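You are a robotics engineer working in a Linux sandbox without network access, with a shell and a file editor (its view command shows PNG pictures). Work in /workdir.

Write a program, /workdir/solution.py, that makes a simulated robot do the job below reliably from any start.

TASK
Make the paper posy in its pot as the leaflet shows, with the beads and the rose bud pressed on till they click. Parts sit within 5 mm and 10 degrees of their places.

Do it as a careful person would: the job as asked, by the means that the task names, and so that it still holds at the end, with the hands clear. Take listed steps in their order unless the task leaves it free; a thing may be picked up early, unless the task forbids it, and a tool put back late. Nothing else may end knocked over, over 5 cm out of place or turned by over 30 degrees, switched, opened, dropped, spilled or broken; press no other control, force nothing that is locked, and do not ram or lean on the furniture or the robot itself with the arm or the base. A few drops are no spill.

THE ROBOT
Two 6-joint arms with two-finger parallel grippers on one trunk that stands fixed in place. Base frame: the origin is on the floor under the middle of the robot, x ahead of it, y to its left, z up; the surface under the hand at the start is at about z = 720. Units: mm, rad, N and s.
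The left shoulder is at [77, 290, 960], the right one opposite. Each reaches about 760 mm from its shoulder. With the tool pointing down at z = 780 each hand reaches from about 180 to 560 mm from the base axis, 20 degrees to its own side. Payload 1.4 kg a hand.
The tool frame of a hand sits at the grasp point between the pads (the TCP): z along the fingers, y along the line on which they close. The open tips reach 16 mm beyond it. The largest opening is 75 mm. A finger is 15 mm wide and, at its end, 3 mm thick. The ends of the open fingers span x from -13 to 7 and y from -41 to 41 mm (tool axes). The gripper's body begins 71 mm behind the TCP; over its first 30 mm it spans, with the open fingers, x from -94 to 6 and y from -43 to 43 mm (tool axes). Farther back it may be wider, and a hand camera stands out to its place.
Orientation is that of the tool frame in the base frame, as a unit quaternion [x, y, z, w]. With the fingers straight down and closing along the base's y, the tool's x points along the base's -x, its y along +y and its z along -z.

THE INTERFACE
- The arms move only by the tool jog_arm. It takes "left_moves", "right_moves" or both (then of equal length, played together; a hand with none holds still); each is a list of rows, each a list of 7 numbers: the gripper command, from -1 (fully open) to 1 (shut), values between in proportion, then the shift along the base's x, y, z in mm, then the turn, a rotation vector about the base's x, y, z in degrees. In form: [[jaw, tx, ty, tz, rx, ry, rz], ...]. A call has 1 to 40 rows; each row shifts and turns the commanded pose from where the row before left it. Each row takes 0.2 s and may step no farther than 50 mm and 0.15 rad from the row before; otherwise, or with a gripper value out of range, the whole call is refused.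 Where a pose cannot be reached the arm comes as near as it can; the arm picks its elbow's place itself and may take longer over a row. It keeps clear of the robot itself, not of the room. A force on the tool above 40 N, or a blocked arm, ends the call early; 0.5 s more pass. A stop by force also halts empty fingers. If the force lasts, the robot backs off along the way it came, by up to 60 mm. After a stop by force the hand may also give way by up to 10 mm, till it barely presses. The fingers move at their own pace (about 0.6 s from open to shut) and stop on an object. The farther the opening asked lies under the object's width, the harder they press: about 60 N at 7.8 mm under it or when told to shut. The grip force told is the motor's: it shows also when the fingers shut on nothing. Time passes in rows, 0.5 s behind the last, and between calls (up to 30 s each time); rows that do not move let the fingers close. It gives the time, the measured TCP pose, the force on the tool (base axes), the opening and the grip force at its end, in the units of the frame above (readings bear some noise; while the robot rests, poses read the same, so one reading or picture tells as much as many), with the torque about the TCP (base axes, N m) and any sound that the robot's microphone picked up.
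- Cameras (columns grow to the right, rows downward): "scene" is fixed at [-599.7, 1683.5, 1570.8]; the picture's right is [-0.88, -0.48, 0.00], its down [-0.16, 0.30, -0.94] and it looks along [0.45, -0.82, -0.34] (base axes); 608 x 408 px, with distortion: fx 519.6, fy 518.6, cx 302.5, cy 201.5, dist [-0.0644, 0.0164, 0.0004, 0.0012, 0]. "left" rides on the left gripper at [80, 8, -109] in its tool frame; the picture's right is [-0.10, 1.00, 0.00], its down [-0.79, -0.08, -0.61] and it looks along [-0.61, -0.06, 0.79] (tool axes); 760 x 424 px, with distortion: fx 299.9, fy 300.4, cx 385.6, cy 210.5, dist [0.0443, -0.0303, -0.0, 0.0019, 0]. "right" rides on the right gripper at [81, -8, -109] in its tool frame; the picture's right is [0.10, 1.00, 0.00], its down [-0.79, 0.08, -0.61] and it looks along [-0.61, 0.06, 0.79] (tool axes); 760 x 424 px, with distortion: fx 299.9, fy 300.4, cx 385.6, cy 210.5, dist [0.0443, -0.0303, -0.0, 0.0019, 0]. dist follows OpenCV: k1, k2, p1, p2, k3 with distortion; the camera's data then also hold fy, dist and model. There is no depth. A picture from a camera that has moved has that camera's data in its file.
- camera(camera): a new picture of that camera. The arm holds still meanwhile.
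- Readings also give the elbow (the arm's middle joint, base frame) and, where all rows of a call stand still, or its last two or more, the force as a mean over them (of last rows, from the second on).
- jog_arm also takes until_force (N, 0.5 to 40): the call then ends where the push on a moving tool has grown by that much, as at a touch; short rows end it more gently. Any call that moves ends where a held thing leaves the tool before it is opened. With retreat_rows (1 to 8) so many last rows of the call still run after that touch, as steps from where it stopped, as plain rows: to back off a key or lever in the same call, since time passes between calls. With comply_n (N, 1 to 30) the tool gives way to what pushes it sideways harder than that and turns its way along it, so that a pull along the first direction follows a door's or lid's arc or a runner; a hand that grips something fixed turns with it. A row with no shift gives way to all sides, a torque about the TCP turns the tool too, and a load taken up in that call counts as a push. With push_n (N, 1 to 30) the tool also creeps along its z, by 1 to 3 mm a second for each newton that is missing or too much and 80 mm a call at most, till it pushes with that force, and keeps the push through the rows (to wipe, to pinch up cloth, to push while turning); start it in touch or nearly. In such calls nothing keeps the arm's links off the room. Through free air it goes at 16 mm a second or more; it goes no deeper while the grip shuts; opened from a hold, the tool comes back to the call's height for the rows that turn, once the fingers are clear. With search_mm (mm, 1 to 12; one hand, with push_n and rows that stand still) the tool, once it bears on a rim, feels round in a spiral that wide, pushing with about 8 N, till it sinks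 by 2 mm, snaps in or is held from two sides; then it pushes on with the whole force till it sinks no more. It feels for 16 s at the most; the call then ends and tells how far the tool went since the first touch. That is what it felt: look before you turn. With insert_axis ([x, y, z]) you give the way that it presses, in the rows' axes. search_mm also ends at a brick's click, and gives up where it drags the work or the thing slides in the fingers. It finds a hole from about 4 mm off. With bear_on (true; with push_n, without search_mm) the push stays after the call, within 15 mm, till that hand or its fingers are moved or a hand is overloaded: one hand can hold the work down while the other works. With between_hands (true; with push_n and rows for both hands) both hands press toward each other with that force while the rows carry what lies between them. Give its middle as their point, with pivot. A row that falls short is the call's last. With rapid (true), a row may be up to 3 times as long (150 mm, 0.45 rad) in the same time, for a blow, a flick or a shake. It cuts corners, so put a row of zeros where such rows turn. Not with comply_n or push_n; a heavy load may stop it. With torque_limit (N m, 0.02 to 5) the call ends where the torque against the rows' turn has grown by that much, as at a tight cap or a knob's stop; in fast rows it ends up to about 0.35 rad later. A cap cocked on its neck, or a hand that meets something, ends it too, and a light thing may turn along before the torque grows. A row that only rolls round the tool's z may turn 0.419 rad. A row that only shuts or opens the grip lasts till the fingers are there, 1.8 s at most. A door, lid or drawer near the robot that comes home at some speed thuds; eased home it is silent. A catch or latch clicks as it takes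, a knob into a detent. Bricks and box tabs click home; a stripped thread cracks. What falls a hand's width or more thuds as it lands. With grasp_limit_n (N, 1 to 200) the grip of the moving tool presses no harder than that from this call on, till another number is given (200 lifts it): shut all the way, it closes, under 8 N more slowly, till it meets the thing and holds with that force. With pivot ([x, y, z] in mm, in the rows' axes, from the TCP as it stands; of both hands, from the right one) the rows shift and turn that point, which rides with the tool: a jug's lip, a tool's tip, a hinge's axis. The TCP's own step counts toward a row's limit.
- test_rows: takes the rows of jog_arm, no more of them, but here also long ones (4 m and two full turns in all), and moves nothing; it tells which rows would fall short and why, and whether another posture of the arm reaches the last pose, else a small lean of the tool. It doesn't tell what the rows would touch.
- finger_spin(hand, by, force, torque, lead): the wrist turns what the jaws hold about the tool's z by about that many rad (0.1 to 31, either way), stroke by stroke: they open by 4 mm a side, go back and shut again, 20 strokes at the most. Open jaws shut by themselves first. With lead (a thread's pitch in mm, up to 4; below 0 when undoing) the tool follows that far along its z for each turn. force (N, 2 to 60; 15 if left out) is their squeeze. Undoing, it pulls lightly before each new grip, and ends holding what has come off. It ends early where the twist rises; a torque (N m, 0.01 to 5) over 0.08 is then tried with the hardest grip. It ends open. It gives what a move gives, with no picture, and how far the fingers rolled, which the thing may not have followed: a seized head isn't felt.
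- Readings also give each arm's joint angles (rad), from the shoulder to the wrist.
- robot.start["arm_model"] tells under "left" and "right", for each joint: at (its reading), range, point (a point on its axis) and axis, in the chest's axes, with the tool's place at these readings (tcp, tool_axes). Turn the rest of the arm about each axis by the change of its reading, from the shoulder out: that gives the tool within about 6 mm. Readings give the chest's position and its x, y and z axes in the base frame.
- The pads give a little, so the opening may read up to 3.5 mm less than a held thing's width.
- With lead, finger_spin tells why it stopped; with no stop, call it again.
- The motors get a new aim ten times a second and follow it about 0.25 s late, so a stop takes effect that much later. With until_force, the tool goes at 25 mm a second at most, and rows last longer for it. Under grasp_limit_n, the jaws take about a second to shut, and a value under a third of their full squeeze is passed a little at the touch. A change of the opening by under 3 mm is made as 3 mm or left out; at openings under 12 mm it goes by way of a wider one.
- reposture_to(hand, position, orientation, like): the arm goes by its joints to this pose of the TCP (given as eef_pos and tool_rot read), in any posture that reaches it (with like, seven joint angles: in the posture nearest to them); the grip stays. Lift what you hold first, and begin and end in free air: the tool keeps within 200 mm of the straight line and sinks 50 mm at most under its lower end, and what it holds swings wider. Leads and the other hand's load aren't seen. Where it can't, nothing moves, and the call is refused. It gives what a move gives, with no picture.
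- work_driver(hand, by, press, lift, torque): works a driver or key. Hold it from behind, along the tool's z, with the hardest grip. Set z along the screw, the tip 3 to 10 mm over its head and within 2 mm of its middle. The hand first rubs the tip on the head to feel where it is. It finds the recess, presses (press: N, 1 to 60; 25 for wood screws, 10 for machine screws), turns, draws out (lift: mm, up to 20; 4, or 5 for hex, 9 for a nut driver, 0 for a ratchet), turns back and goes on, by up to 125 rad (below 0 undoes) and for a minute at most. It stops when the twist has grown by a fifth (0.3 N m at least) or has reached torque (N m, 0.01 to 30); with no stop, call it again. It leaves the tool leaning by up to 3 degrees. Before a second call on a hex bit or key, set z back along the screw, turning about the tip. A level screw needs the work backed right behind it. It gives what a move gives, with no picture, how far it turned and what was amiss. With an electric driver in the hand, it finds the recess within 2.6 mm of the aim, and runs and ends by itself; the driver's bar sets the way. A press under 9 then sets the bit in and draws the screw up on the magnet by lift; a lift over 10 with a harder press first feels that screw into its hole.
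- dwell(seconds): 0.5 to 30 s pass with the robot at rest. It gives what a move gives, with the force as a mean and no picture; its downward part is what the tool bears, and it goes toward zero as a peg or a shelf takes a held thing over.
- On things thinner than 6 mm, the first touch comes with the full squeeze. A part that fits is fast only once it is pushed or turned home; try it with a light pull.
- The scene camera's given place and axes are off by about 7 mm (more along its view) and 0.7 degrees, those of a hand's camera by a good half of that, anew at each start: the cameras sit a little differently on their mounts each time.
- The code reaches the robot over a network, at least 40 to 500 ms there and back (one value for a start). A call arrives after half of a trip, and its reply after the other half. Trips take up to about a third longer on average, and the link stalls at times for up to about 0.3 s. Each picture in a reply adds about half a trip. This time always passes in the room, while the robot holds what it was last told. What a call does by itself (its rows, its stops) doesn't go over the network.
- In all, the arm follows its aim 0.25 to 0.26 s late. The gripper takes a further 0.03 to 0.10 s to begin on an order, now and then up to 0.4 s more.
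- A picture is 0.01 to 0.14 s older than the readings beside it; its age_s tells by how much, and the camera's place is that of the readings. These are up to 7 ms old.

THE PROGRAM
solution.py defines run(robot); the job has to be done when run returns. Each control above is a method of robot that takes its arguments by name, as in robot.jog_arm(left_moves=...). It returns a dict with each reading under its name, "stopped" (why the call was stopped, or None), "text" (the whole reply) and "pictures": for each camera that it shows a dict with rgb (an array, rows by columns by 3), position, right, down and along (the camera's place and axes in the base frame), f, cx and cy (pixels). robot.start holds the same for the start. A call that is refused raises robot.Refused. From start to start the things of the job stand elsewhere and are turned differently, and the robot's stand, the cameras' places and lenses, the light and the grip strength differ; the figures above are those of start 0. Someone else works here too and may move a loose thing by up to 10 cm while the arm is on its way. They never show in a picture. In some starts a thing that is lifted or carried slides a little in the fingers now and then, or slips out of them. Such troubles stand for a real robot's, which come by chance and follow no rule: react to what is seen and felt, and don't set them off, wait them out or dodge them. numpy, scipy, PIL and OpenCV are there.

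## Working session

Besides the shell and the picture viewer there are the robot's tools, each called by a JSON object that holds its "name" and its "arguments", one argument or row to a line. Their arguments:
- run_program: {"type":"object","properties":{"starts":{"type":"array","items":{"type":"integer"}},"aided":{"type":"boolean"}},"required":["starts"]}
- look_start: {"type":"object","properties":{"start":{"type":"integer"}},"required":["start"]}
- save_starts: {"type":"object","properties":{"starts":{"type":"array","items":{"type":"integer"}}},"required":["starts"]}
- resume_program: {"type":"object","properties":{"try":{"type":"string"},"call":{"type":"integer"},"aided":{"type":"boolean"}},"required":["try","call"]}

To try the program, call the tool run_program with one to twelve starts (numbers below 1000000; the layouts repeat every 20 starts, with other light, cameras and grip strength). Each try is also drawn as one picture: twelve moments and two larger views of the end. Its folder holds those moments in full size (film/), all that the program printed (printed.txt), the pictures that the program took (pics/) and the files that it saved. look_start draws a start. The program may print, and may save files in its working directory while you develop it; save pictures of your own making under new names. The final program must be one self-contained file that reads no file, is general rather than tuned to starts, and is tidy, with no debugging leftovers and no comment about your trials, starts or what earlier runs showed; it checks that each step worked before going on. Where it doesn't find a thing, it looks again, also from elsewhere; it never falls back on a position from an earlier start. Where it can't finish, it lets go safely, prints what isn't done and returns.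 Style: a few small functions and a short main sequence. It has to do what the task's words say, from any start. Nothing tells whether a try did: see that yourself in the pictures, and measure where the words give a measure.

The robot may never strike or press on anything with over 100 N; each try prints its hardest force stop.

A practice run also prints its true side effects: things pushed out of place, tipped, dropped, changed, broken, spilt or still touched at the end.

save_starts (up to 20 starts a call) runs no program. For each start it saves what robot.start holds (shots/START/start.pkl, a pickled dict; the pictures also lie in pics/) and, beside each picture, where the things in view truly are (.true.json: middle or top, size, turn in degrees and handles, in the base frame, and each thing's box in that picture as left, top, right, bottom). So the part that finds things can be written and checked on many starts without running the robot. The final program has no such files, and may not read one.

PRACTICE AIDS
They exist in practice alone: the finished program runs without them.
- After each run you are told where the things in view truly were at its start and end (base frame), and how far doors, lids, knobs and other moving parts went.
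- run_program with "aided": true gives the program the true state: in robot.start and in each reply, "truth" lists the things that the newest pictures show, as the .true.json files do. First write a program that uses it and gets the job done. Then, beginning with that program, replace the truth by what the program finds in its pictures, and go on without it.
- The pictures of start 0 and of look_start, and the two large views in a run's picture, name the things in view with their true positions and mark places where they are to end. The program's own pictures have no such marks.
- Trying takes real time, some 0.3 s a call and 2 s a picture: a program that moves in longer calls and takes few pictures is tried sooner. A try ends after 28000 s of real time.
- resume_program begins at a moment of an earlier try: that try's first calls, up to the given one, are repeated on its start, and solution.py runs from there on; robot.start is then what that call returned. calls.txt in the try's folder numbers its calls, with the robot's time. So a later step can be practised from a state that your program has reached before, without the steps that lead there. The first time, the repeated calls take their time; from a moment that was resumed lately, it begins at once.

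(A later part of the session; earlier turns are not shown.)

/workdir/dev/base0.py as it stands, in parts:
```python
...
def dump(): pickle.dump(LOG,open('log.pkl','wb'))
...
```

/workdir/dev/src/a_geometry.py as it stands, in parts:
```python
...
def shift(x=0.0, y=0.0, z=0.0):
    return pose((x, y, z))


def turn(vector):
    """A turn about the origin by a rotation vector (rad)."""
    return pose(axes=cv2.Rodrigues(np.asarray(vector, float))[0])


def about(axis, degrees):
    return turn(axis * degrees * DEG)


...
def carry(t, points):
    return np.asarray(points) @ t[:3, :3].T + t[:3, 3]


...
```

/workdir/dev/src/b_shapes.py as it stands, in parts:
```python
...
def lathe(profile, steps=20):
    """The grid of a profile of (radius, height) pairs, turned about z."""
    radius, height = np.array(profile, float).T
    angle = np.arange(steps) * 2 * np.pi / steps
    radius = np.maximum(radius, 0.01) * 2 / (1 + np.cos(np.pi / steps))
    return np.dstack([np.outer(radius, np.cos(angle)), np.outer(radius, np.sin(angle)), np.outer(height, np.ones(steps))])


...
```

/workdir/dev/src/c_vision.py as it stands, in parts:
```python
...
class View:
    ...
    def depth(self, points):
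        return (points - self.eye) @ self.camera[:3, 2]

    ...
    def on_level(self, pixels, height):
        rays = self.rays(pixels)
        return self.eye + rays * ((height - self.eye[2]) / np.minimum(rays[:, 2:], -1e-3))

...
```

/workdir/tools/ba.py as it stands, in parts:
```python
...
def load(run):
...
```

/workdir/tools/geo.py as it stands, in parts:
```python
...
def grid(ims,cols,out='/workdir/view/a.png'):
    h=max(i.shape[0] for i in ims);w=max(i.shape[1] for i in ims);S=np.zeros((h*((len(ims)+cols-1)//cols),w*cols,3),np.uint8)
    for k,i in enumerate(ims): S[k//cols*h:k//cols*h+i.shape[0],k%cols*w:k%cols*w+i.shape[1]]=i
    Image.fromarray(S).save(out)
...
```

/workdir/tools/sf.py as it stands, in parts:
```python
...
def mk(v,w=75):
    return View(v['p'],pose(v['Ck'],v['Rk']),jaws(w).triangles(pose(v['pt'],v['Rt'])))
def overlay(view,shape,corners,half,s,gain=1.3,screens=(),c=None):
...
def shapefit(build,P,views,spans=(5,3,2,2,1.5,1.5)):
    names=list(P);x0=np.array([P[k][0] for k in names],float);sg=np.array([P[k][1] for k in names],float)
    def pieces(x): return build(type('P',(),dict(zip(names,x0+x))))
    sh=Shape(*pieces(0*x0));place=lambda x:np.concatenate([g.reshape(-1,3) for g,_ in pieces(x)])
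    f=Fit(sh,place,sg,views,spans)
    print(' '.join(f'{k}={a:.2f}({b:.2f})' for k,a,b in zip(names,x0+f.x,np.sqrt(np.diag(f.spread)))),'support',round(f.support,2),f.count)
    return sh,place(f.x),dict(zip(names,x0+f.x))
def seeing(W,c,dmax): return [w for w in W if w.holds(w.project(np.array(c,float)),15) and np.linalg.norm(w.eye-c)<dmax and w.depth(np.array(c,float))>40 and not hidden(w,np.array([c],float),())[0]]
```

```bash
cd /workdir; cat tools/kba.py tools/fitm.py tools/ba.py; cat tools/survey.py; cat start0/pics/000_right.json | head -40
```

```text
import sys;sys.path.insert(0,'/workdir/tools')
from fitm import *
def feats(v,terms):
    f=dict(off=np.ones(6),g=v['g'],sg=np.tanh(v['g']/0.05),e=v['e']*100,se=np.tanh(v['e']/0.002),dq=v['dq'],s=np.sin(v['q2']),c=np.cos(v['q2']),s2=np.sin(2*v['q2']),c2=np.cos(2*v['q2']))
    return np.array([f[t] for t in terms])
BR=1.0
def kba(V,X,ob,terms,sv=0.07,show=True,its=12,plane=None):
    hs=['right','left'];X=X.copy();n=len(V);m=len(X)
    prev={}
    for v in V:
        h=v['h'];v['q2']=ik(h,v['tcp'],v['R']);v['g']=grav(h,v['q2']);v['e']=ik(h,v['cmd'][1],v['cmd'][2])-v['q2'];v['dq']=np.zeros(6)
    for h in hs:
        me=np.median([v['e'] for v in V if v['h']==h],0)
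        for v in V:
            if v['h']==h: v['e']=v['e']-me
    M={h:(np.mean([v['R'].T@(v['p']['position']-v['tcp']) for v in V if v['h']==h],0),Rot.from_matrix([v['R'].T@camR(v['p']) for v in V if v['h']==h]).mean().as_matrix()) for h in hs}
    k=len(terms)*6+6;N=2*k+6*n+6;x=np.zeros(N);D=np.pi/180
    sd=dict(off=2,g=0.5,sg=0.2,e=0.2,se=0.2,s=.5,c=.5,s2=.3,c2=.3)
    pw=1/np.r_[np.tile(np.r_[3,3,3,.4,.4,.4,np.repeat([sd[t] for t in terms],6)],2),np.full(6*n,sv),[20,20,20,BR,BR,BR]]**2
    ci=ob[:,0].astype(int);pi=ob[:,1].astype(int)
    for it in range(its):
        C=[];R=[];B=np.zeros((n,6,N))
        for i,v in enumerate(V):
            o=k*hs.index(v['h']);y=x[o:o+k];f=feats(v,terms)
            P,A,p,Rt=chain(v['h'],v['q2']+D*((f*y[6:].reshape(-1,6)).sum(0)+x[2*k+6*i:][:6]))
            if v['h']=='left':
                G=Rot.from_rotvec(D*x[-3:]).as_matrix();b0=P[0].copy();P=(P-b0)@G.T+b0+x[-6:-3];A=A@G.T;p=G@(p-b0)+b0+x[-6:-3];Rt=G@Rt
            c=p+Rt@(M[v['h']][0]+y[:3]);C.append(c);R.append(Rt@Rot.from_rotvec(D*y[3:6]).as_matrix()@M[v['h']][1])
            Jq=np.c_[np.cross(A,c-P),A].T*D
            B[i,:3,o:o+3]=Rt;B[i,3:,o+3:o+6]=Rt*D;B[i,:,o+6:o+k]=np.concatenate([Jq*a for a in f],1);B[i,:,2*k+6*i:2*k+6*i+6]=Jq
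            if v['h']=='left': B[i,:3,-6:-3]=np.eye(3);B[i,3:,-3:]=D*np.eye(3);B[i,:3,-3:]=-D*skew((c-P[0])[None])[0]
            v['Ck'],v['Rk'],v['pt'],v['Rt']=c,R[-1],p,Rt
        C=np.array(C);R=np.array(R);B=B.reshape(n*6,N)
        P=np.einsum('nji,nj->ni',R[ci],X[pi]-C[ci]);r=(P[:,:2]/P[:,2:]-ob[:,2:4])*300
        e=np.linalg.norm(r,axis=1);sc=max(0.5,20*0.5**it);w=1/(1+(e/sc)**2)/(1+(ob[:,4]/5)**2)/0.5**2*min(1,(0.5/sc)**2*4)
        Jp=np.zeros((len(P),2,3));Jp[:,0,0]=Jp[:,1,1]=300/P[:,2];Jp[:,:,2]=-300*P[:,:2]/P[:,2:]**2
        JX=Jp@R[ci].transpose(0,2,1);Jc=np.concatenate([-JX,JX@skew(X[pi]-C[ci])],2)
        U=np.zeros((n,6,6));np.add.at(U,ci,w[:,None,None]*Jc.transpose(0,2,1)@Jc)
        Vv=np.zeros((m,3,3))+1e-6*np.eye(3);np.add.at(Vv,pi,w[:,None,None]*JX.transpose(0,2,1)@JX)
        W=np.zeros((m,n,6,3));W[pi,ci]=w[:,None,None]*Jc.transpose(0,2,1)@JX;W=W.reshape(m,n*6,3)
        gc=np.zeros((n,6));np.add.at(gc,ci,np.einsum('n,nki,nk->ni',w,Jc,r));gp=np.zeros((m,3));np.add.at(gp,pi,np.einsum('n,nki,nk->ni',w,JX,r))
        Vi=np.linalg.inv(Vv);WV=W@Vi
        S=-WV.transpose(1,0,2).reshape(n*6,-1)@W.transpose(1,0,2).reshape(n*6,-1).T
        for i in range(n):S[6*i:6*i+6,6*i:6*i+6]+=U[i]
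        H=B.T@S@B+np.diag(pw)
        dx=-np.linalg.solve(H,B.T@(gc.ravel()-np.einsum('mik,mk->i',WV,gp))+pw*x)
        X+=-np.einsum('mij,mj->mi',Vi,gp+np.einsum('mik,i->mk',W,B@dx));x+=dx
    sig=np.sqrt(np.diag(np.linalg.inv(H)))
    print(terms,'med px',np.median(e).round(3),'view joint rms',np.round(x[2*k:-6].reshape(n,6).std(0),3).tolist())
    print('  left base',x[-6:],sig[-6:])
    if show:
        for i,h in enumerate(hs):
            y=x[k*i:][:k];print(' ',h,'mount',y[:6],'->',M[h][0]+y[:3],'sig',sig[k*i:][:6])
            for t,r,s in zip(terms,y[6:].reshape(-1,6),sig[k*i:][6:k].reshape(-1,6)):print('     ',t,r,'sig',s)
    return x,X,e
if __name__=='__main__':
    V,X,ob,e=pickle.load(open(sys.argv[1],'rb'));ob=ob[e<2]
    for t in sys.argv[2:]: x,X2,e2=kba(V,X,ob,t.rstrip('!').split(','),show=t.endswith('!'))
    pickle.dump((V,X2,ob,e2),open(sys.argv[1].replace('/ba','/kba'),'wb'))
import sys;sys.path.insert(0,'/workdir/tools')
from ba import *
from scipy.optimize import least_squares
def chain(h,q):
    g=1 if h=='right' else -1
    P=[];A=[]
    R=Rz(g*q[0]);p=np.array([60,-300*g,960.]);P.append(p);A.append(np.array([0,0,g*1.]));p=p+R@[20,0,0]
    P.append(p);A.append(R[:,1]);R=R@Ry(q[1]);p=p+R@[0,0,264]
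    P.append(p);A.append(R[:,1]);R=R@Ry(q[2]-np.pi/2);p=p+R@[245,0,60]
    P.append(p);A.append(R[:,1]);R=R@Ry(q[3]-np.pi/2);p=p+R@[0,0,-74]
    P.append(p);A.append(-g*R[:,0]);R=R@Rx(-g*(q[4]-np.pi/2))
    P.append(p);A.append(-g*R[:,2]);R=R@Rz(-g*q[5])@DOWN
    return np.array(P),np.array(A),p+R@[44,0,166.3],R
def grav(h,q):
    P,A,t,R=chain(h,q)
    com=[None,(P[1]+P[2])/2,(P[2]+P[3])/2,P[4],P[4]+R@[0,0,20],P[4]+R@[5,0,75]];m=[0,1.47,0.98,0.46,0.35,0.7]
    return np.array([sum(m[k]*9.81e-3*np.dot(np.cross(com[k]-P[j],[0,0,-1]),A[j]) for k in range(max(j,1),6)) for j in range(6)])
def fit(V,terms,show=True):
    hs=['right','left']
    for v in V:
        if 'g' in v: continue
        h=v['h'];v['q2']=ik(h,v['tcp'],v['R']);v['g']=grav(h,v['q2']);v['e']=ik(h,v['cmd'][1],v['cmd'][2])-v['q2']
        w,u=np.linalg.eigh(v['info']);v['Lw']=(u*np.sqrt(np.maximum(w,0)/max(v['nobs'],1))).T
    M={}
    for h in hs:
        vs=[v for v in V if v['h']==h]
        M[h]=(np.mean([v['R'].T@(v['p']['position']-v['tcp']) for v in vs],0),Rot.from_matrix([v['R'].T@camR(v['p']) for v in vs]).mean().as_matrix())
    def feats(v):
        f=dict(off=np.ones(6),g=v['g'],sg=np.tanh(v['g']/0.05),e=v['e']*100,se=np.tanh(v['e']/0.001),q=v['q2']-[0,0.3,1.5,1,1.57,0],s=np.sin(v['q2']),c=np.cos(v['q2']),s2=np.sin(2*v['q2']),c2=np.cos(2*v['q2']))
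        return np.array([f[t] for t in terms])
    k=len(terms)*6+6
    def res(x,full=False):
        G=Rot.from_rotvec(x[:3]*.01).as_matrix();o=np.array([500,-100,800.]);out=[];E=[]
        for v in V:
            y=x[7+k*hs.index(v['h']):][:k]
            p,R=fk(v['h'],v['q2']+np.radians((feats(v)*y[6:].reshape(-1,6)).sum(0)))
            C=p+R@(M[v['h']][0]+y[:3]);Rc=R@Rot.from_rotvec(np.radians(y[3:6])).as_matrix()@M[v['h']][1]
            C=G.T@(C-o-x[3:6])/(1+x[6]*.01)+o;Rc=G.T@Rc
            d=np.r_[C-v['C'],Rot.from_matrix(Rc@v['Rc'].T).as_rotvec()];E.append(d);out.append(v['Lw']@d)
        if full: return np.array(E),np.array(out)
        return np.r_[np.concatenate(out),x*0.03]
    x=least_squares(res,np.zeros(7+2*k),loss='soft_l1').x;E,o=res(x,True)
    print(terms,'px rms',np.sqrt((o**2).sum(1).mean()).round(2),'med',np.median(np.linalg.norm(o,axis=1)).round(2),'pos',np.median(abs(E[:,:3]),0),'deg',np.degrees(np.median(abs(E[:,3:]),0)))
    if show:
        print(' gauge',x[:7])
        for i,h in enumerate(hs):
            y=x[7+k*i:][:k];print(' ',h,'mount',y[:6])
            for t,r in zip(terms,y[6:].reshape(-1,6)):print('     ',t,r)
    return x,E
if __name__=='__main__':
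    V=[v for v in pickle.load(open(sys.argv[1],'rb'))[0] if v['nobs']>50]
    for t in sys.argv[2:]: fit(V,t.rstrip('!').split(','),t.endswith('!'))
import numpy as np,pickle,cv2,sys
from scipy.spatial.transform import Rotation as Rot
from scipy import sparse
from scipy.sparse.linalg import spsolve
exec(open('/workdir/dev/kin0.py').read())
np.set_printoptions(precision=2,suppress=True,linewidth=200)
def load(run):
    L=pickle.load(open(f'/workdir/runs/{run}/log.pkl','rb'));V=[]
    for r in L[1:]:
        if 'state' in r:
            for h,p in r['pictures'].items():
                s=r['state']
                V.append(dict(h=h,p=p,q=np.delete(s[h+'_joint angles'],2),tcp=np.array(s[h+'_eef_pos']),R=Rot.from_quat(s[h+'_tool_rot']).as_matrix(),truth=r.get('truth'),F=s[h+'_force'],T=s[h+'_torque'],cmd=last))
        if 'cmd' in r: last=r['cmd']
    return V
def Kd(p): return np.array([[p['f'],0,p['cx']],[0,p['fy'],p['cy']],[0,0,1]]),np.array(p['dist'],float)
def camR(p):
    M=np.array([p['right'],p['down'],p['along']]).T;u,_,v=np.linalg.svd(M);return u@v
def tracks(V):
    sift=cv2.SIFT_create(1200,contrastThreshold=0.02)
    masks={}
    for h in('left','right'):
        g=[cv2.cvtColor(v['p']['rgb'],cv2.COLOR_RGB2GRAY) for v in V if v['h']==h]
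        if g: masks[h]=cv2.erode(((np.percentile(g,75,axis=0)>105)*255).astype(np.uint8),np.ones((13,13)))
    for v in V:
        g=cv2.cvtColor(v['p']['rgb'],cv2.COLOR_RGB2GRAY)
        k,d=sift.detectAndCompute(g,masks[v['h']])
        px=np.array([a.pt for a in k])-0.25
        v['px']=px;v['d']=np.sqrt(d/d.sum(1,keepdims=True));v['sz']=np.array([a.size for a in k])
        v['n']=cv2.undistortPointsIter(px[:,None],*Kd(v['p']),None,None,(3,30,1e-9))[:,0]
    par={}
    def find(a):
        while par.setdefault(a,a)!=a: par[a]=par[par[a]];a=par[a]
        return a
    for i in range(len(V)):
        for j in range(i):
            S=V[i]['d']@V[j]['d'].T;b=S.argmax(1);ar=np.arange(len(b));s1=S[ar,b];mut=S.argmax(0)[b]==ar
            S[ar,b]=0;s2=S.max(1);ok=mut&((1-s1)<0.55*(1-s2))
            if ok.sum()<20: continue
            a,b=ar[ok],b[ok]
            E,m=cv2.findEssentialMat(V[i]['n'][a],V[j]['n'][b],np.eye(3),cv2.RANSAC,0.999,0.7/300)
            if m is None or m.sum()<18: continue
            for x,y in zip(a[m[:,0]>0],b[m[:,0]>0]): par[find((i,x))]=find((j,y))
    T={}
    for a in list(par): T.setdefault(find(a),[]).append(a)
    return [t for t in T.values() if len(t)>=4 and len({a for a,_ in t})==len(t)]
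def skew(v):
    z=np.zeros(len(v));return np.stack([z,-v[:,2],v[:,1],v[:,2],z,-v[:,0],-v[:,1],v[:,0],z],1).reshape(-1,3,3)
def solve(V,T):
    C=np.array([v['p']['position'] for v in V]);R=np.array([camR(v['p']) for v in V]);C0=C.copy();R0=R.copy()
    X=[];ob=[]
    for t in T:
        d=np.array([R[i]@[*V[i]['n'][k],1] for i,k in t]);d/=np.linalg.norm(d,axis=1)[:,None]
        A=np.eye(3)-d[:,:,None]*d[:,None];c=C[[i for i,_ in t]]
        if np.linalg.eigvalsh(A.mean(0))[0]<0.006: continue
        x=np.linalg.solve(A.sum(0),np.einsum('nij,nj->i',A,c))
        if ((x-c)*d).sum(1).min()<100 or x[2]<650 or x[0]>1000: continue
        ob+=[(i,len(X),*V[i]['n'][k],V[i]['sz'][k]) for i,k in t];X.append(x)
    X=np.array(X);ob=np.array(ob);ci=ob[:,0].astype(int);pi=ob[:,1].astype(int);n=len(V);m=len(X)
    for it in range(30):
        P=np.einsum('nji,nj->ni',R[ci],X[pi]-C[ci]);r=(P[:,:2]/P[:,2:]-ob[:,2:4])*300
        e=np.linalg.norm(r,axis=1);sc=max(0.5,20*0.6**it);w=1/(1+(e/sc)**2)/(1+(ob[:,4]/5)**2)
        Jp=np.zeros((len(P),2,3));Jp[:,0,0]=Jp[:,1,1]=300/P[:,2];Jp[:,:,2]=-300*P[:,:2]/P[:,2:]**2
        JX=Jp@R[ci].transpose(0,2,1);Jc=np.concatenate([-JX,JX@skew(X[pi]-C[ci])],2)
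        U=np.zeros((n,6,6));np.add.at(U,ci,w[:,None,None]*Jc.transpose(0,2,1)@Jc)
        Vv=np.zeros((m,3,3))+1e-6*np.eye(3);np.add.at(Vv,pi,w[:,None,None]*JX.transpose(0,2,1)@JX)
        W=np.zeros((m,n,6,3));W[pi,ci]=w[:,None,None]*Jc.transpose(0,2,1)@JX;W=W.reshape(m,n*6,3)
        gc=np.zeros((n,6));np.add.at(gc,ci,np.einsum('n,nki,nk->ni',w,Jc,r));gp=np.zeros((m,3));np.add.at(gp,pi,np.einsum('n,nki,nk->ni',w,JX,r))
        pw=np.array([1/8**2]*3+[1/0.05**2]*3)*0.1
        gc+=pw*np.c_[C-C0,Rot.from_matrix(R@R0.transpose(0,2,1)).as_rotvec()]
        Vi=np.linalg.inv(Vv);WV=W@Vi
        S=-WV.transpose(1,0,2).reshape(n*6,-1)@W.transpose(1,0,2).reshape(n*6,-1).T
        for i in range(n):S[6*i:6*i+6,6*i:6*i+6]+=U[i]+np.diag(pw)
        dc=-np.linalg.solve(S,gc.ravel()-np.einsum('mik,mk->i',WV,gp));dp=-np.einsum('mij,mj->mi',Vi,gp+np.einsum('mik,i->mk',W,dc))
        dc=dc.reshape(n,6);C=C+dc[:,:3];R=Rot.from_rotvec(dc[:,3:]).as_matrix()@R;X=X+dp
    print('pts',m,'obs',len(e),'median px',np.median(e),'inl',(e<1).mean())
    cov=np.linalg.inv(S)
    for i,v in enumerate(V): v['C']=C[i];v['Rc']=R[i];v['nobs']=int(((ci==i)&(e<1)).sum());v['info']=U[i]
    return X,ob,e
if __name__=='__main__':
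    V=sum([load(r) for r in sys.argv[2:]],[]);T=tracks(V);X,ob,e=solve(V,T)
    pickle.dump((V,X,ob,e),open(sys.argv[1],'wb'))
import json,glob,pickle,numpy as np
ab={'large petal cup':'L','middle petal cup':'M','small petal cup':'S','rose calyx':'C','star flower':'F','yellow bead':'b','posy pot':'POT','long stem':'ls'}
for s in range(20):
    st=pickle.load(open(f'shots/{s}/start.pkl','rb'))
    th={}
    for c in ['scene','left','right']:
        for t in json.load(open(f'shots/{s}/pics/000_{c}.true.json'))['things']:
            th[(t['name'],tuple(t['centre']))]=t
    print(s,' '.join(f"{ab.get(t['name'],t['name'])}({t['centre'][0]:.0f},{t['centre'][1]:.0f})" for k,t in sorted(th.items()) if t['name'] not in('paper leaf','short stem')))
    p=st['right'] if 'right' in st else st['pictures']['right']
    print('      f',p['f'],p['cx'],p['cy'],p['dist'])
{"position": [227.7, -132.9, 1073.7], "right": [-0.1002, 0.9949, 0.0035], "down": [0.7872, 0.0771, 0.6119], "along": [0.6085, 0.0641, -0.791], "f": 299.9, "cx": 385.6, "cy": 210.5, "fy": 300.4, "dist": [0.0443, -0.0303, -0.0, 0.0019, 0], "model": "radial", "age_s": 0.032}
```

View /workdir/start0/pics/000_right.png

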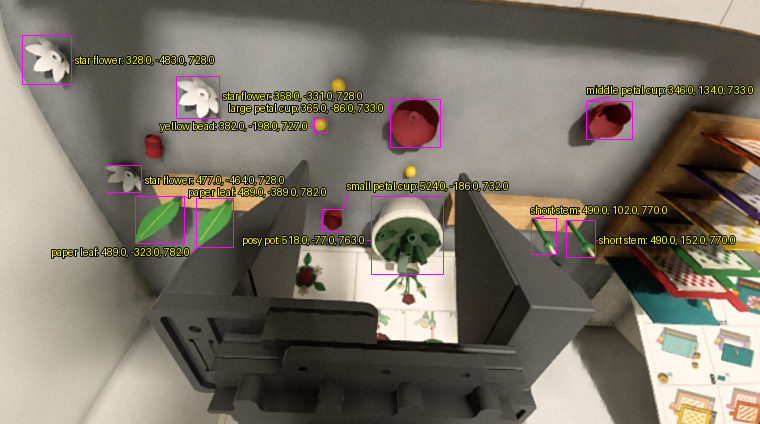

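```bash
cd /workdir; ls runs/009_start0/pics | tail; cat dev/e4.py; python3 -c "
import pickle,cv2,numpy as np
from PIL import Image
L=pickle.load(open('runs/009_start0/log.pkl','rb'))
P=[p['rgb'] for r in L[1:] if 'state' in r for h,p in r['pictures'].items() if h=='right']
print(len(P))
ims=[cv2.resize(p[::-1,::-1],None,fx=2,fy=2,interpolation=cv2.INTER_CUBIC) for p in P[-3:]]
Image.fromarray(np.vstack(ims[:2])).save('view/a.png')
Image.fromarray(ims[2]).save('view/b.png')
"
```

```text
080_left.json
080_left.png
084_left.json
084_left.png
092_right.json
092_right.png
095_right.json
095_right.png
098_right.json
098_right.png
def run(robot):
    keep(robot.start)
    L=Arm(robot,'left');R=Arm(robot,'right')
    L.go([300,200,1000],ori(-30,20))
    t=np.array([430,-90,930.])
    R.go(t,ori(25,10))
    def shot():
        r=robot.dwell(seconds=0.5);L.r=r;keep(r,cmd=('left',L.p,L.R));L.look(other=(R.p,R.R))
    def view(yaw,pitch,d=300):
        if L.go(*aimpose('left',t+[0,0,50],d,yaw,pitch,14)) is not None: shot()
    view(-65,45)
    for roll in (-100,-65,-30,0,35,70,105):
        R.go(t,ori(25,10,roll));shot()
    for roll in (105,70,35,0,-30,-65,-100):
        R.go(t,ori(25,10,roll),jaw=1,still=5);shot()
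    R.go(t,ori(25,10,0));R.look()
    for j in (0.8,0.5,0,-0.5,-1):
        R.go(t,jaw=j,still=5);R.look()
    for roll in (0,60,-60):
        R.go(t,ori(25,60,roll));shot()
    R.go(t,ori(25,10,0))
    R.go([400,-200,950],ori(10,15))
    L.go([300,250,1000],ori(0,0))
    # leaflet close
    for tg,d,yaw,pit in [([612,-255,770],170,0,35),([612,-255,770],150,5,40),([630,-130,800],200,20,40)]:
        R.go([450,-230,930],ori(10,25),jaw=1)
        p,Rm=aimpose('right',tg,d+60,yaw,pit-15,24);print(p)
        R.go(p,Rm);R.look()
    dump()
9
```

View /workdir/view/a.png

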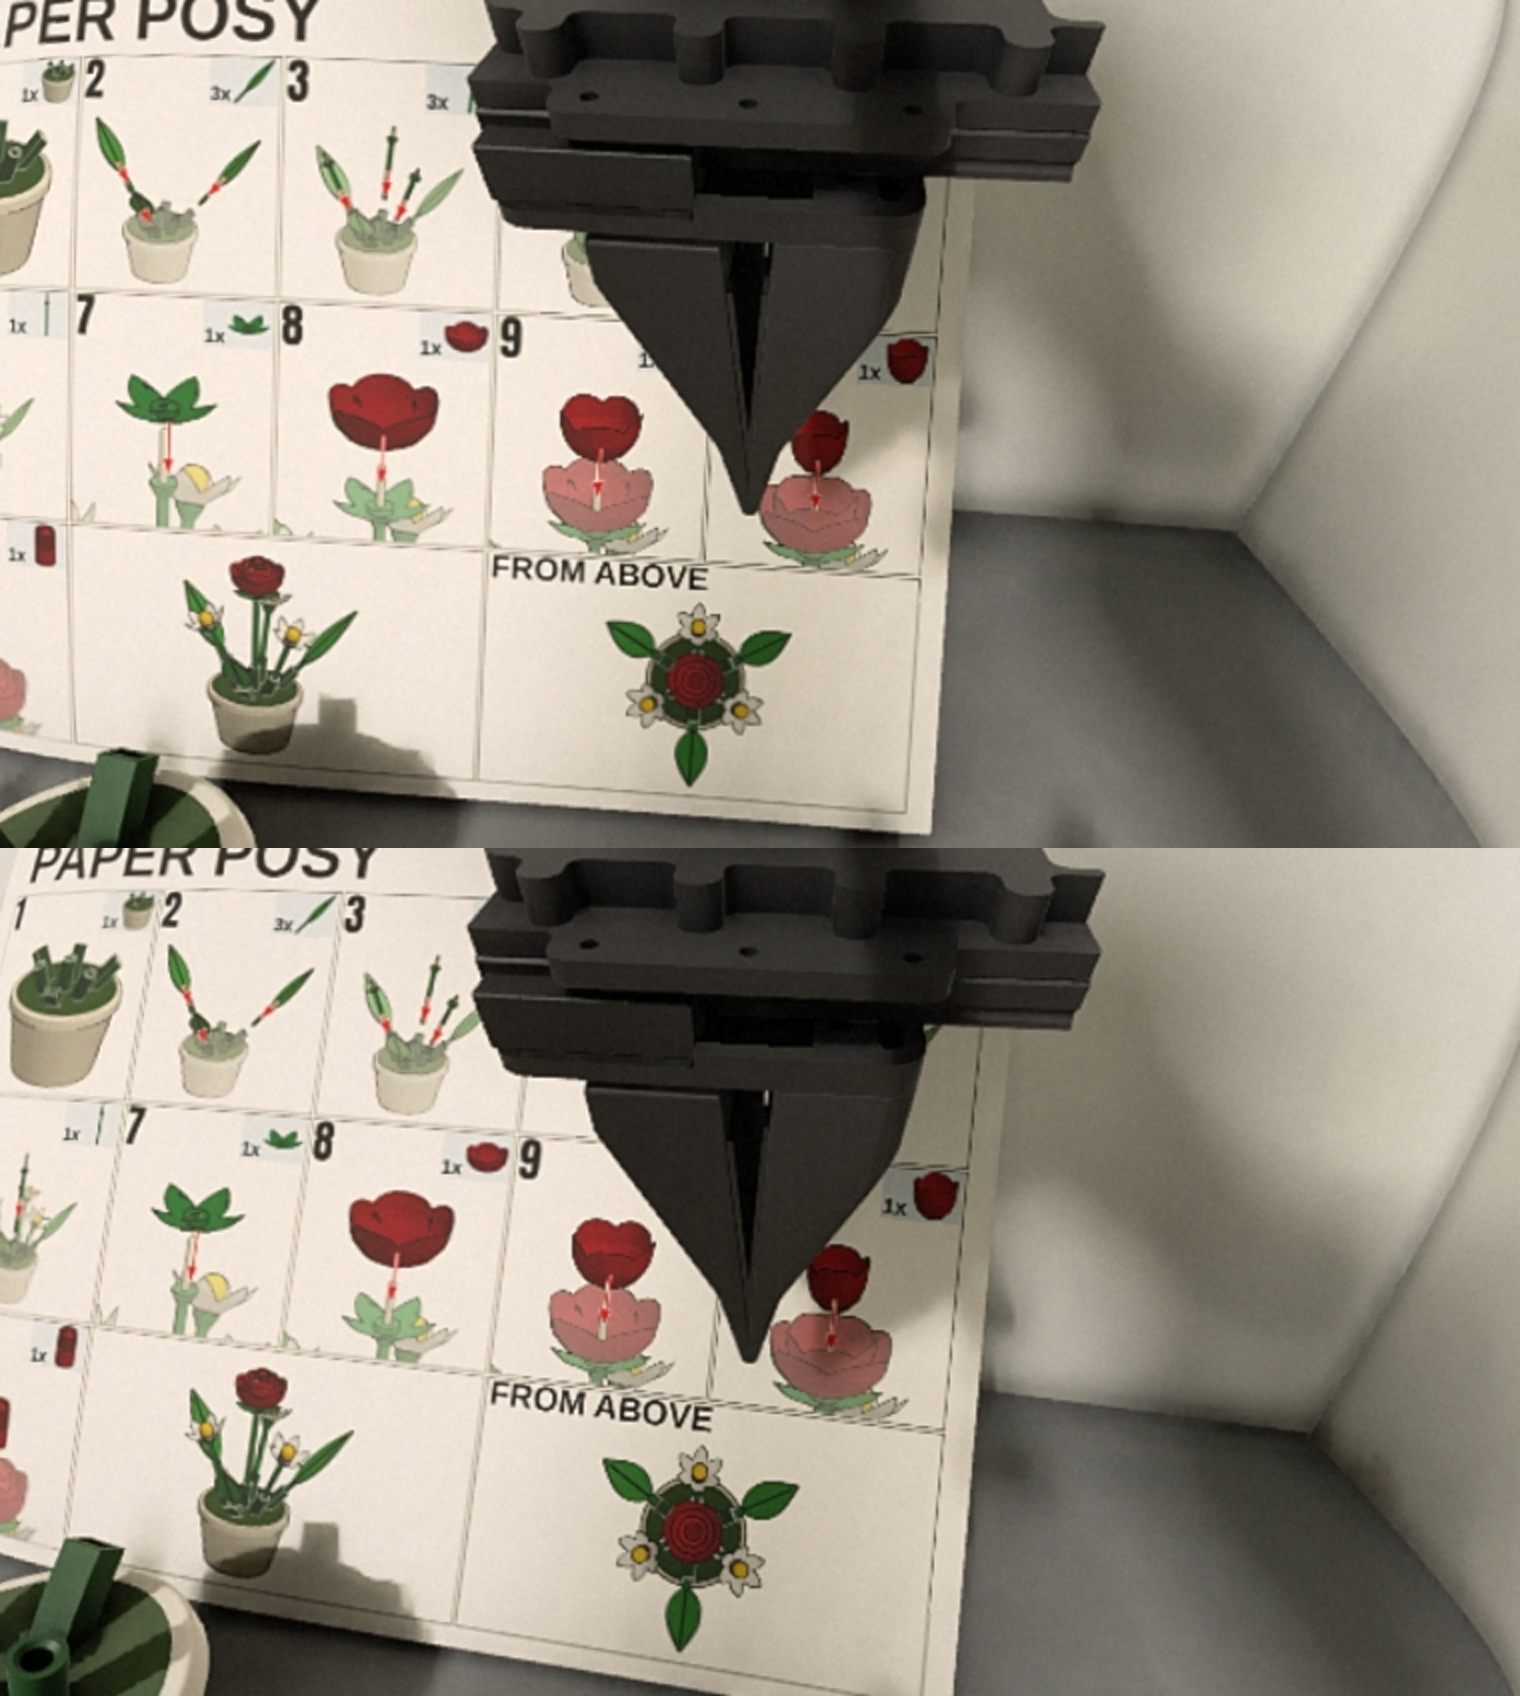

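```bash
cd /workdir; cat > /tmp/p2.py <<'E'
exec(open('/workdir/tools/sf.py').read())
V=pickle.load(open('/workdir/data/kba0.pkl','rb'))[0]
pickle.dump([dict(p=v['p'],Ck=v['Ck'],Rk=v['Rk'],pt=v['pt'],Rt=v['Rt']) for v in V[80:]],open('/workdir/data/close0.pkl','wb'))
ims=[np.ascontiguousarray(v['p']['rgb'][::-1,::-1]) for v in V[80:]]
for i,im in enumerate(ims): cv2.putText(im,str(80+i),(5,20),0,.7,(255,0,255),2)
geo.grid([cv2.resize(i,None,fx=.65,fy=.65,interpolation=cv2.INTER_AREA) for i in ims[5:]],4)
E
python3 /tmp/p2.py
```

```text
(no output)
```

View /workdir/view/a.png

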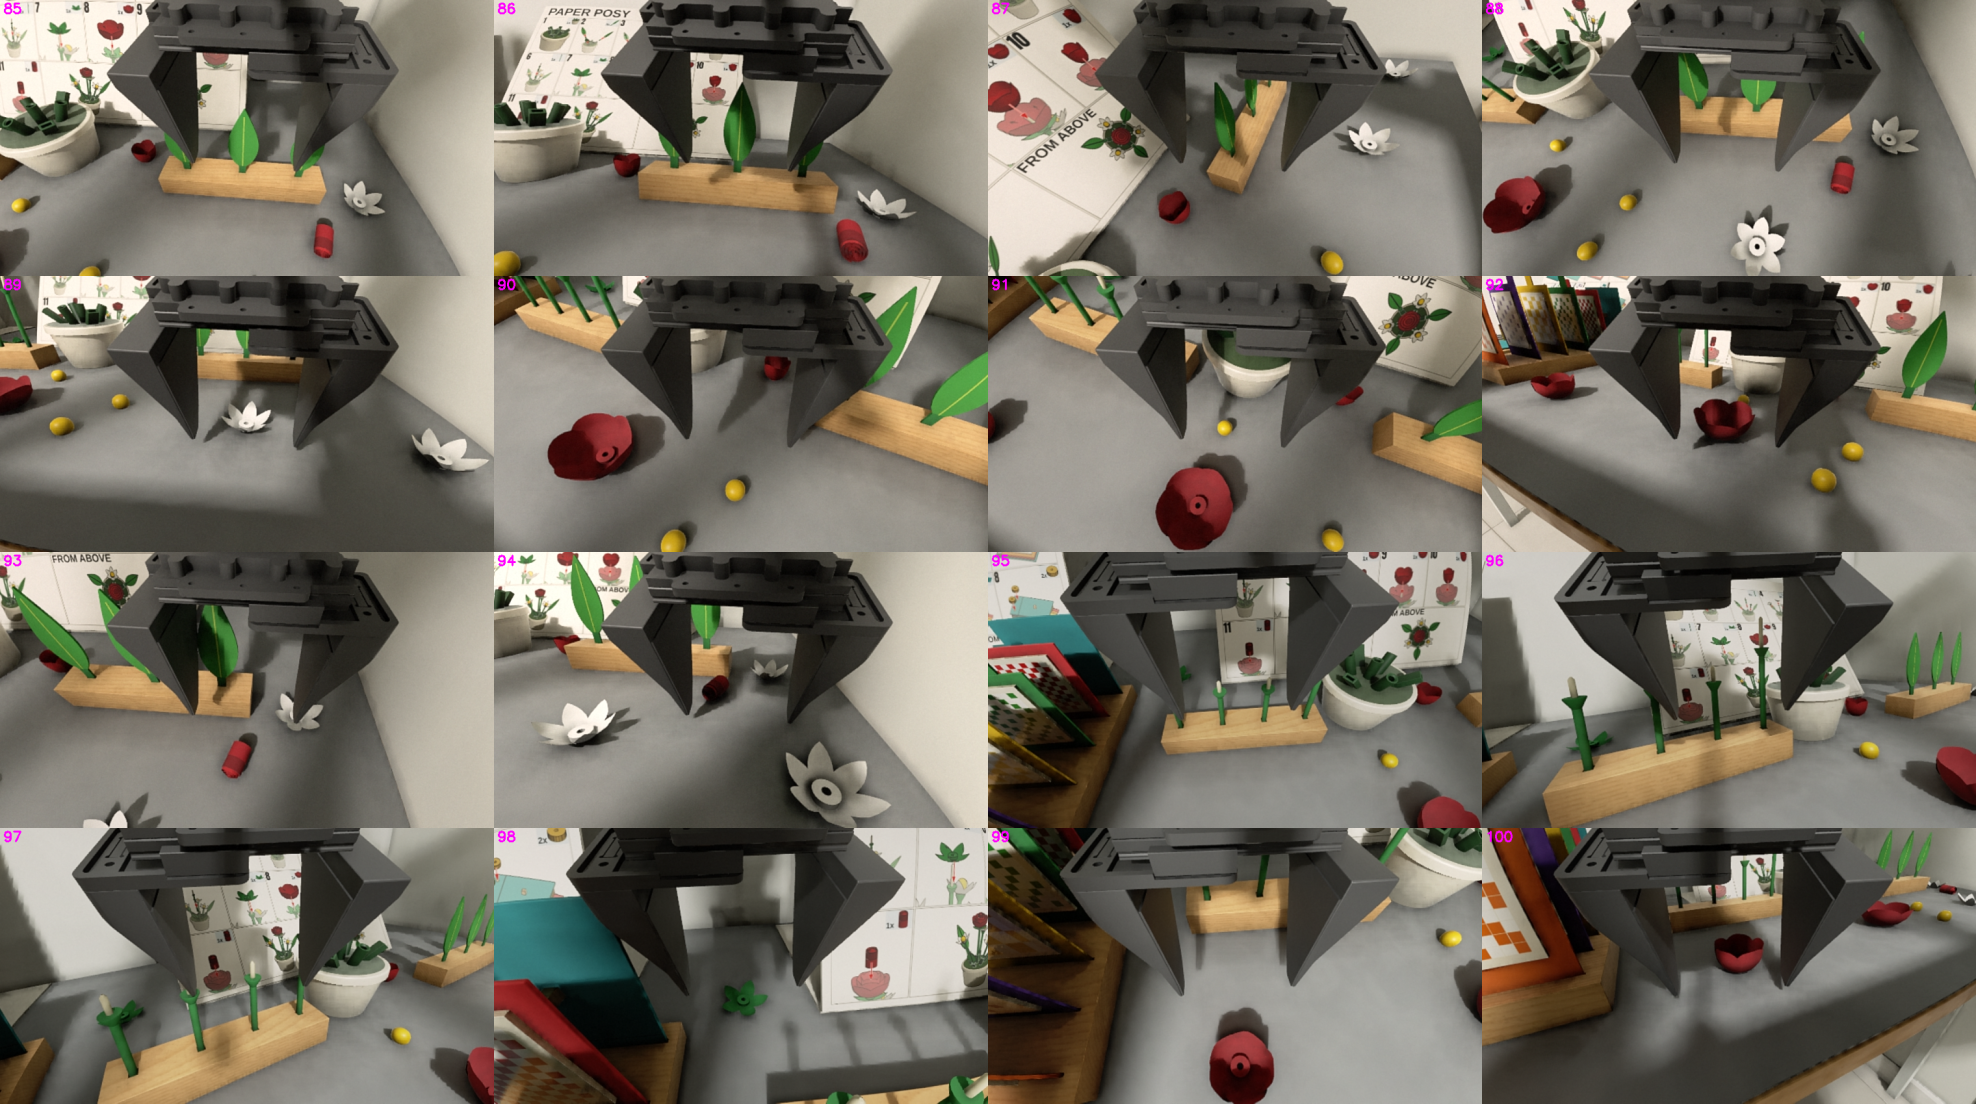

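```bash
cd /workdir; cat > /tmp/p3.py <<'E'
exec(open('/workdir/tools/sf.py').read())
V=pickle.load(open('/workdir/data/close0.pkl','rb'))
def crop(i,x,y,half,s,gain=1.3):
    im=V[i-80]['p']['rgb'][::-1,::-1]
    k=(i-85);x=(x-k%4*494)/.65;y=(y-k//4*276)/.65
    M=np.array([[s,0,-(x-half)*s],[0,s,-(y-half)*s]],float)
    im=cv2.warpAffine(np.ascontiguousarray(im),M,(int(2*half*s),)*2,flags=cv2.INTER_CUBIC);return (255*(im/255.)**(1/gain)).astype(np.uint8)
geo.grid([crop(96,1577,715,60,4),crop(96,1760,660,60,4),crop(94,835,785,80,3),crop(94,578,722,60,4),
crop(91,1195,505,60,4,1.8),crop(92,1725,418,60,4,1.8),crop(98,744,998,40,6,1.6),crop(99,1240,1068,60,4,1.8),
crop(86,851,240,40,6,1.6),crop(93,237,758,40,6,1.6),crop(94,715,688,30,8,2.2),crop(92,1823,480,30,8)],4)
E
python3 /tmp/p3.py
```

```text
(no output)
```

View /workdir/view/a.png

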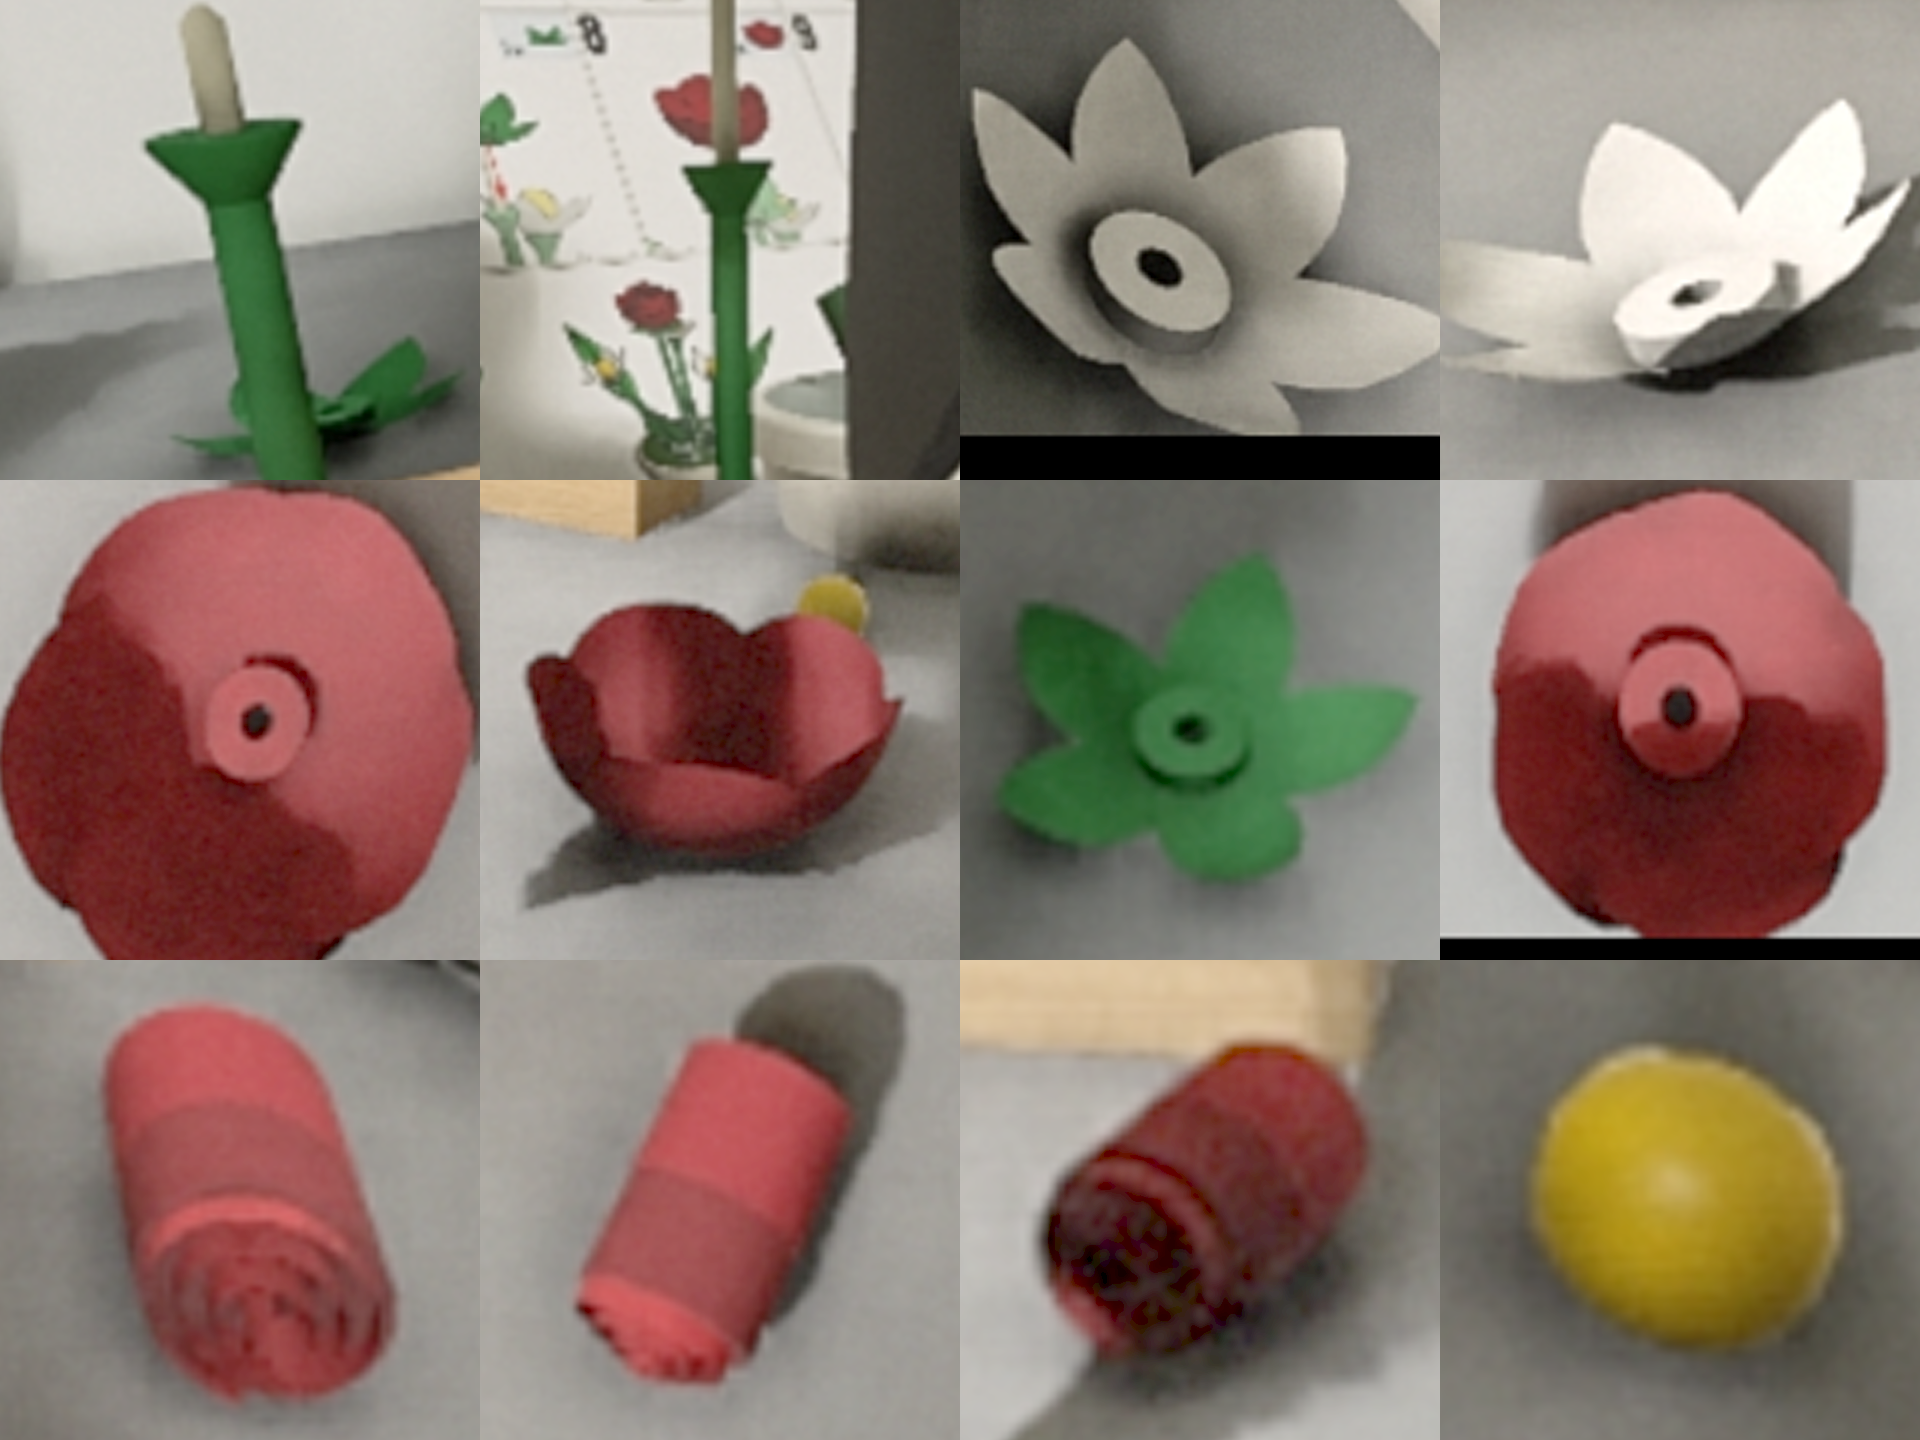

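```bash
cd /workdir; cat > /tmp/h.py <<'E'
exec(open('/workdir/tools/sf.py').read())
V=pickle.load(open('/workdir/data/kba0.pkl','rb'))[0]
W=[mk(v) for v in V]
def at(i,x,y,z):
    k=i-85;x=(x-k%4*494)/.65;y=(y-k//4*276)/.65
    return W[i].on_level([[759-x,423-y]],z)[0]
TZ=714.4
def place(p): return shift(p.x,p.y,p.z)@turn([getattr(p,'rx',0)*DEG,getattr(p,'ry',0)*DEG,0])@about(Z,getattr(p,'yaw',0))
def put(p,L): return [(carry(place(p),g),c) for g,c in L]
def near(c,n,dmax=400):
    vs=seeing(W,np.array(c,float),dmax);return sorted(vs,key=lambda w:np.linalg.norm(w.eye-c))[:n]
def show(vs,sh,c,mm=40,gain=1.5,screens=()):
    out=[]
    for v in vs:
        half=int(mm*300/v.depth(c.mean(0)));im=overlay(v,sh,c,half,240/half,gain,screens);out.append(im[:480,:480])
    return out
E
cat > /tmp/p4.py <<'E'
exec(open('/tmp/h.py').read())
ims=[]
def stem(p): return put(p,[(lathe([(p.rs,26),(p.rs,p.z1),(p.rc,p.z2),(p.rp,p.z2),(p.rp,p.z3),(p.rt,p.z4),(0,p.z4)],16),[GREEN]*3+[PALE]*3)])
for y,L in ((152,89),(52,89),(2,130)):
    c=np.array([487,y+2,TZ+6+L-20]);vs=near(c,14)
    pin=14 if L==89 else 28
    P=dict(x=(487,3),y=(y+2,3),z=(TZ+6,.01),rx=(0,2),ry=(0,2),rs=(3,.5),z1=(L-pin-7,3),z2=(L-pin,3),rc=(7,.5),rp=(1.8,.5),z3=(L-2.5,2),z4=(L,2),rt=(.8,.4))
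    sh,c,_=shapefit(stem,P,vs,(8,5,3,2,2,1.5,1.5))
    ims+=show(vs[:4],sh,c,35)
geo.grid(ims,4)
E
python3 /tmp/p4.py
```

```text
x=485.45(0.20) y=154.71(0.09) z=720.40(0.01) rx=-0.05(0.08) ry=0.63(0.17) rs=3.00(0.03) z1=66.32(0.32) z2=74.80(0.07) rc=7.00(0.05) rp=1.74(0.06) z3=86.66(0.50) z4=89.10(0.31) rt=0.79(0.20) support 0.68 1032
x=485.85(0.12) y=54.85(0.11) z=720.40(0.01) rx=0.10(0.10) ry=0.49(0.11) rs=2.93(0.03) z1=66.48(0.29) z2=74.87(0.08) rc=7.05(0.06) rp=1.86(0.06) z3=87.08(0.54) z4=88.99(0.27) rt=0.79(0.22) support 0.75 1014
x=486.10(0.09) y=4.47(0.09) z=720.40(0.01) rx=-0.01(0.06) ry=0.66(0.06) rs=2.92(0.03) z1=93.60(0.30) z2=101.83(0.08) rc=7.13(0.05) rp=1.88(0.05) z3=127.98(0.29) z4=130.06(0.26) rt=0.78(0.19) support 0.69 1350
```

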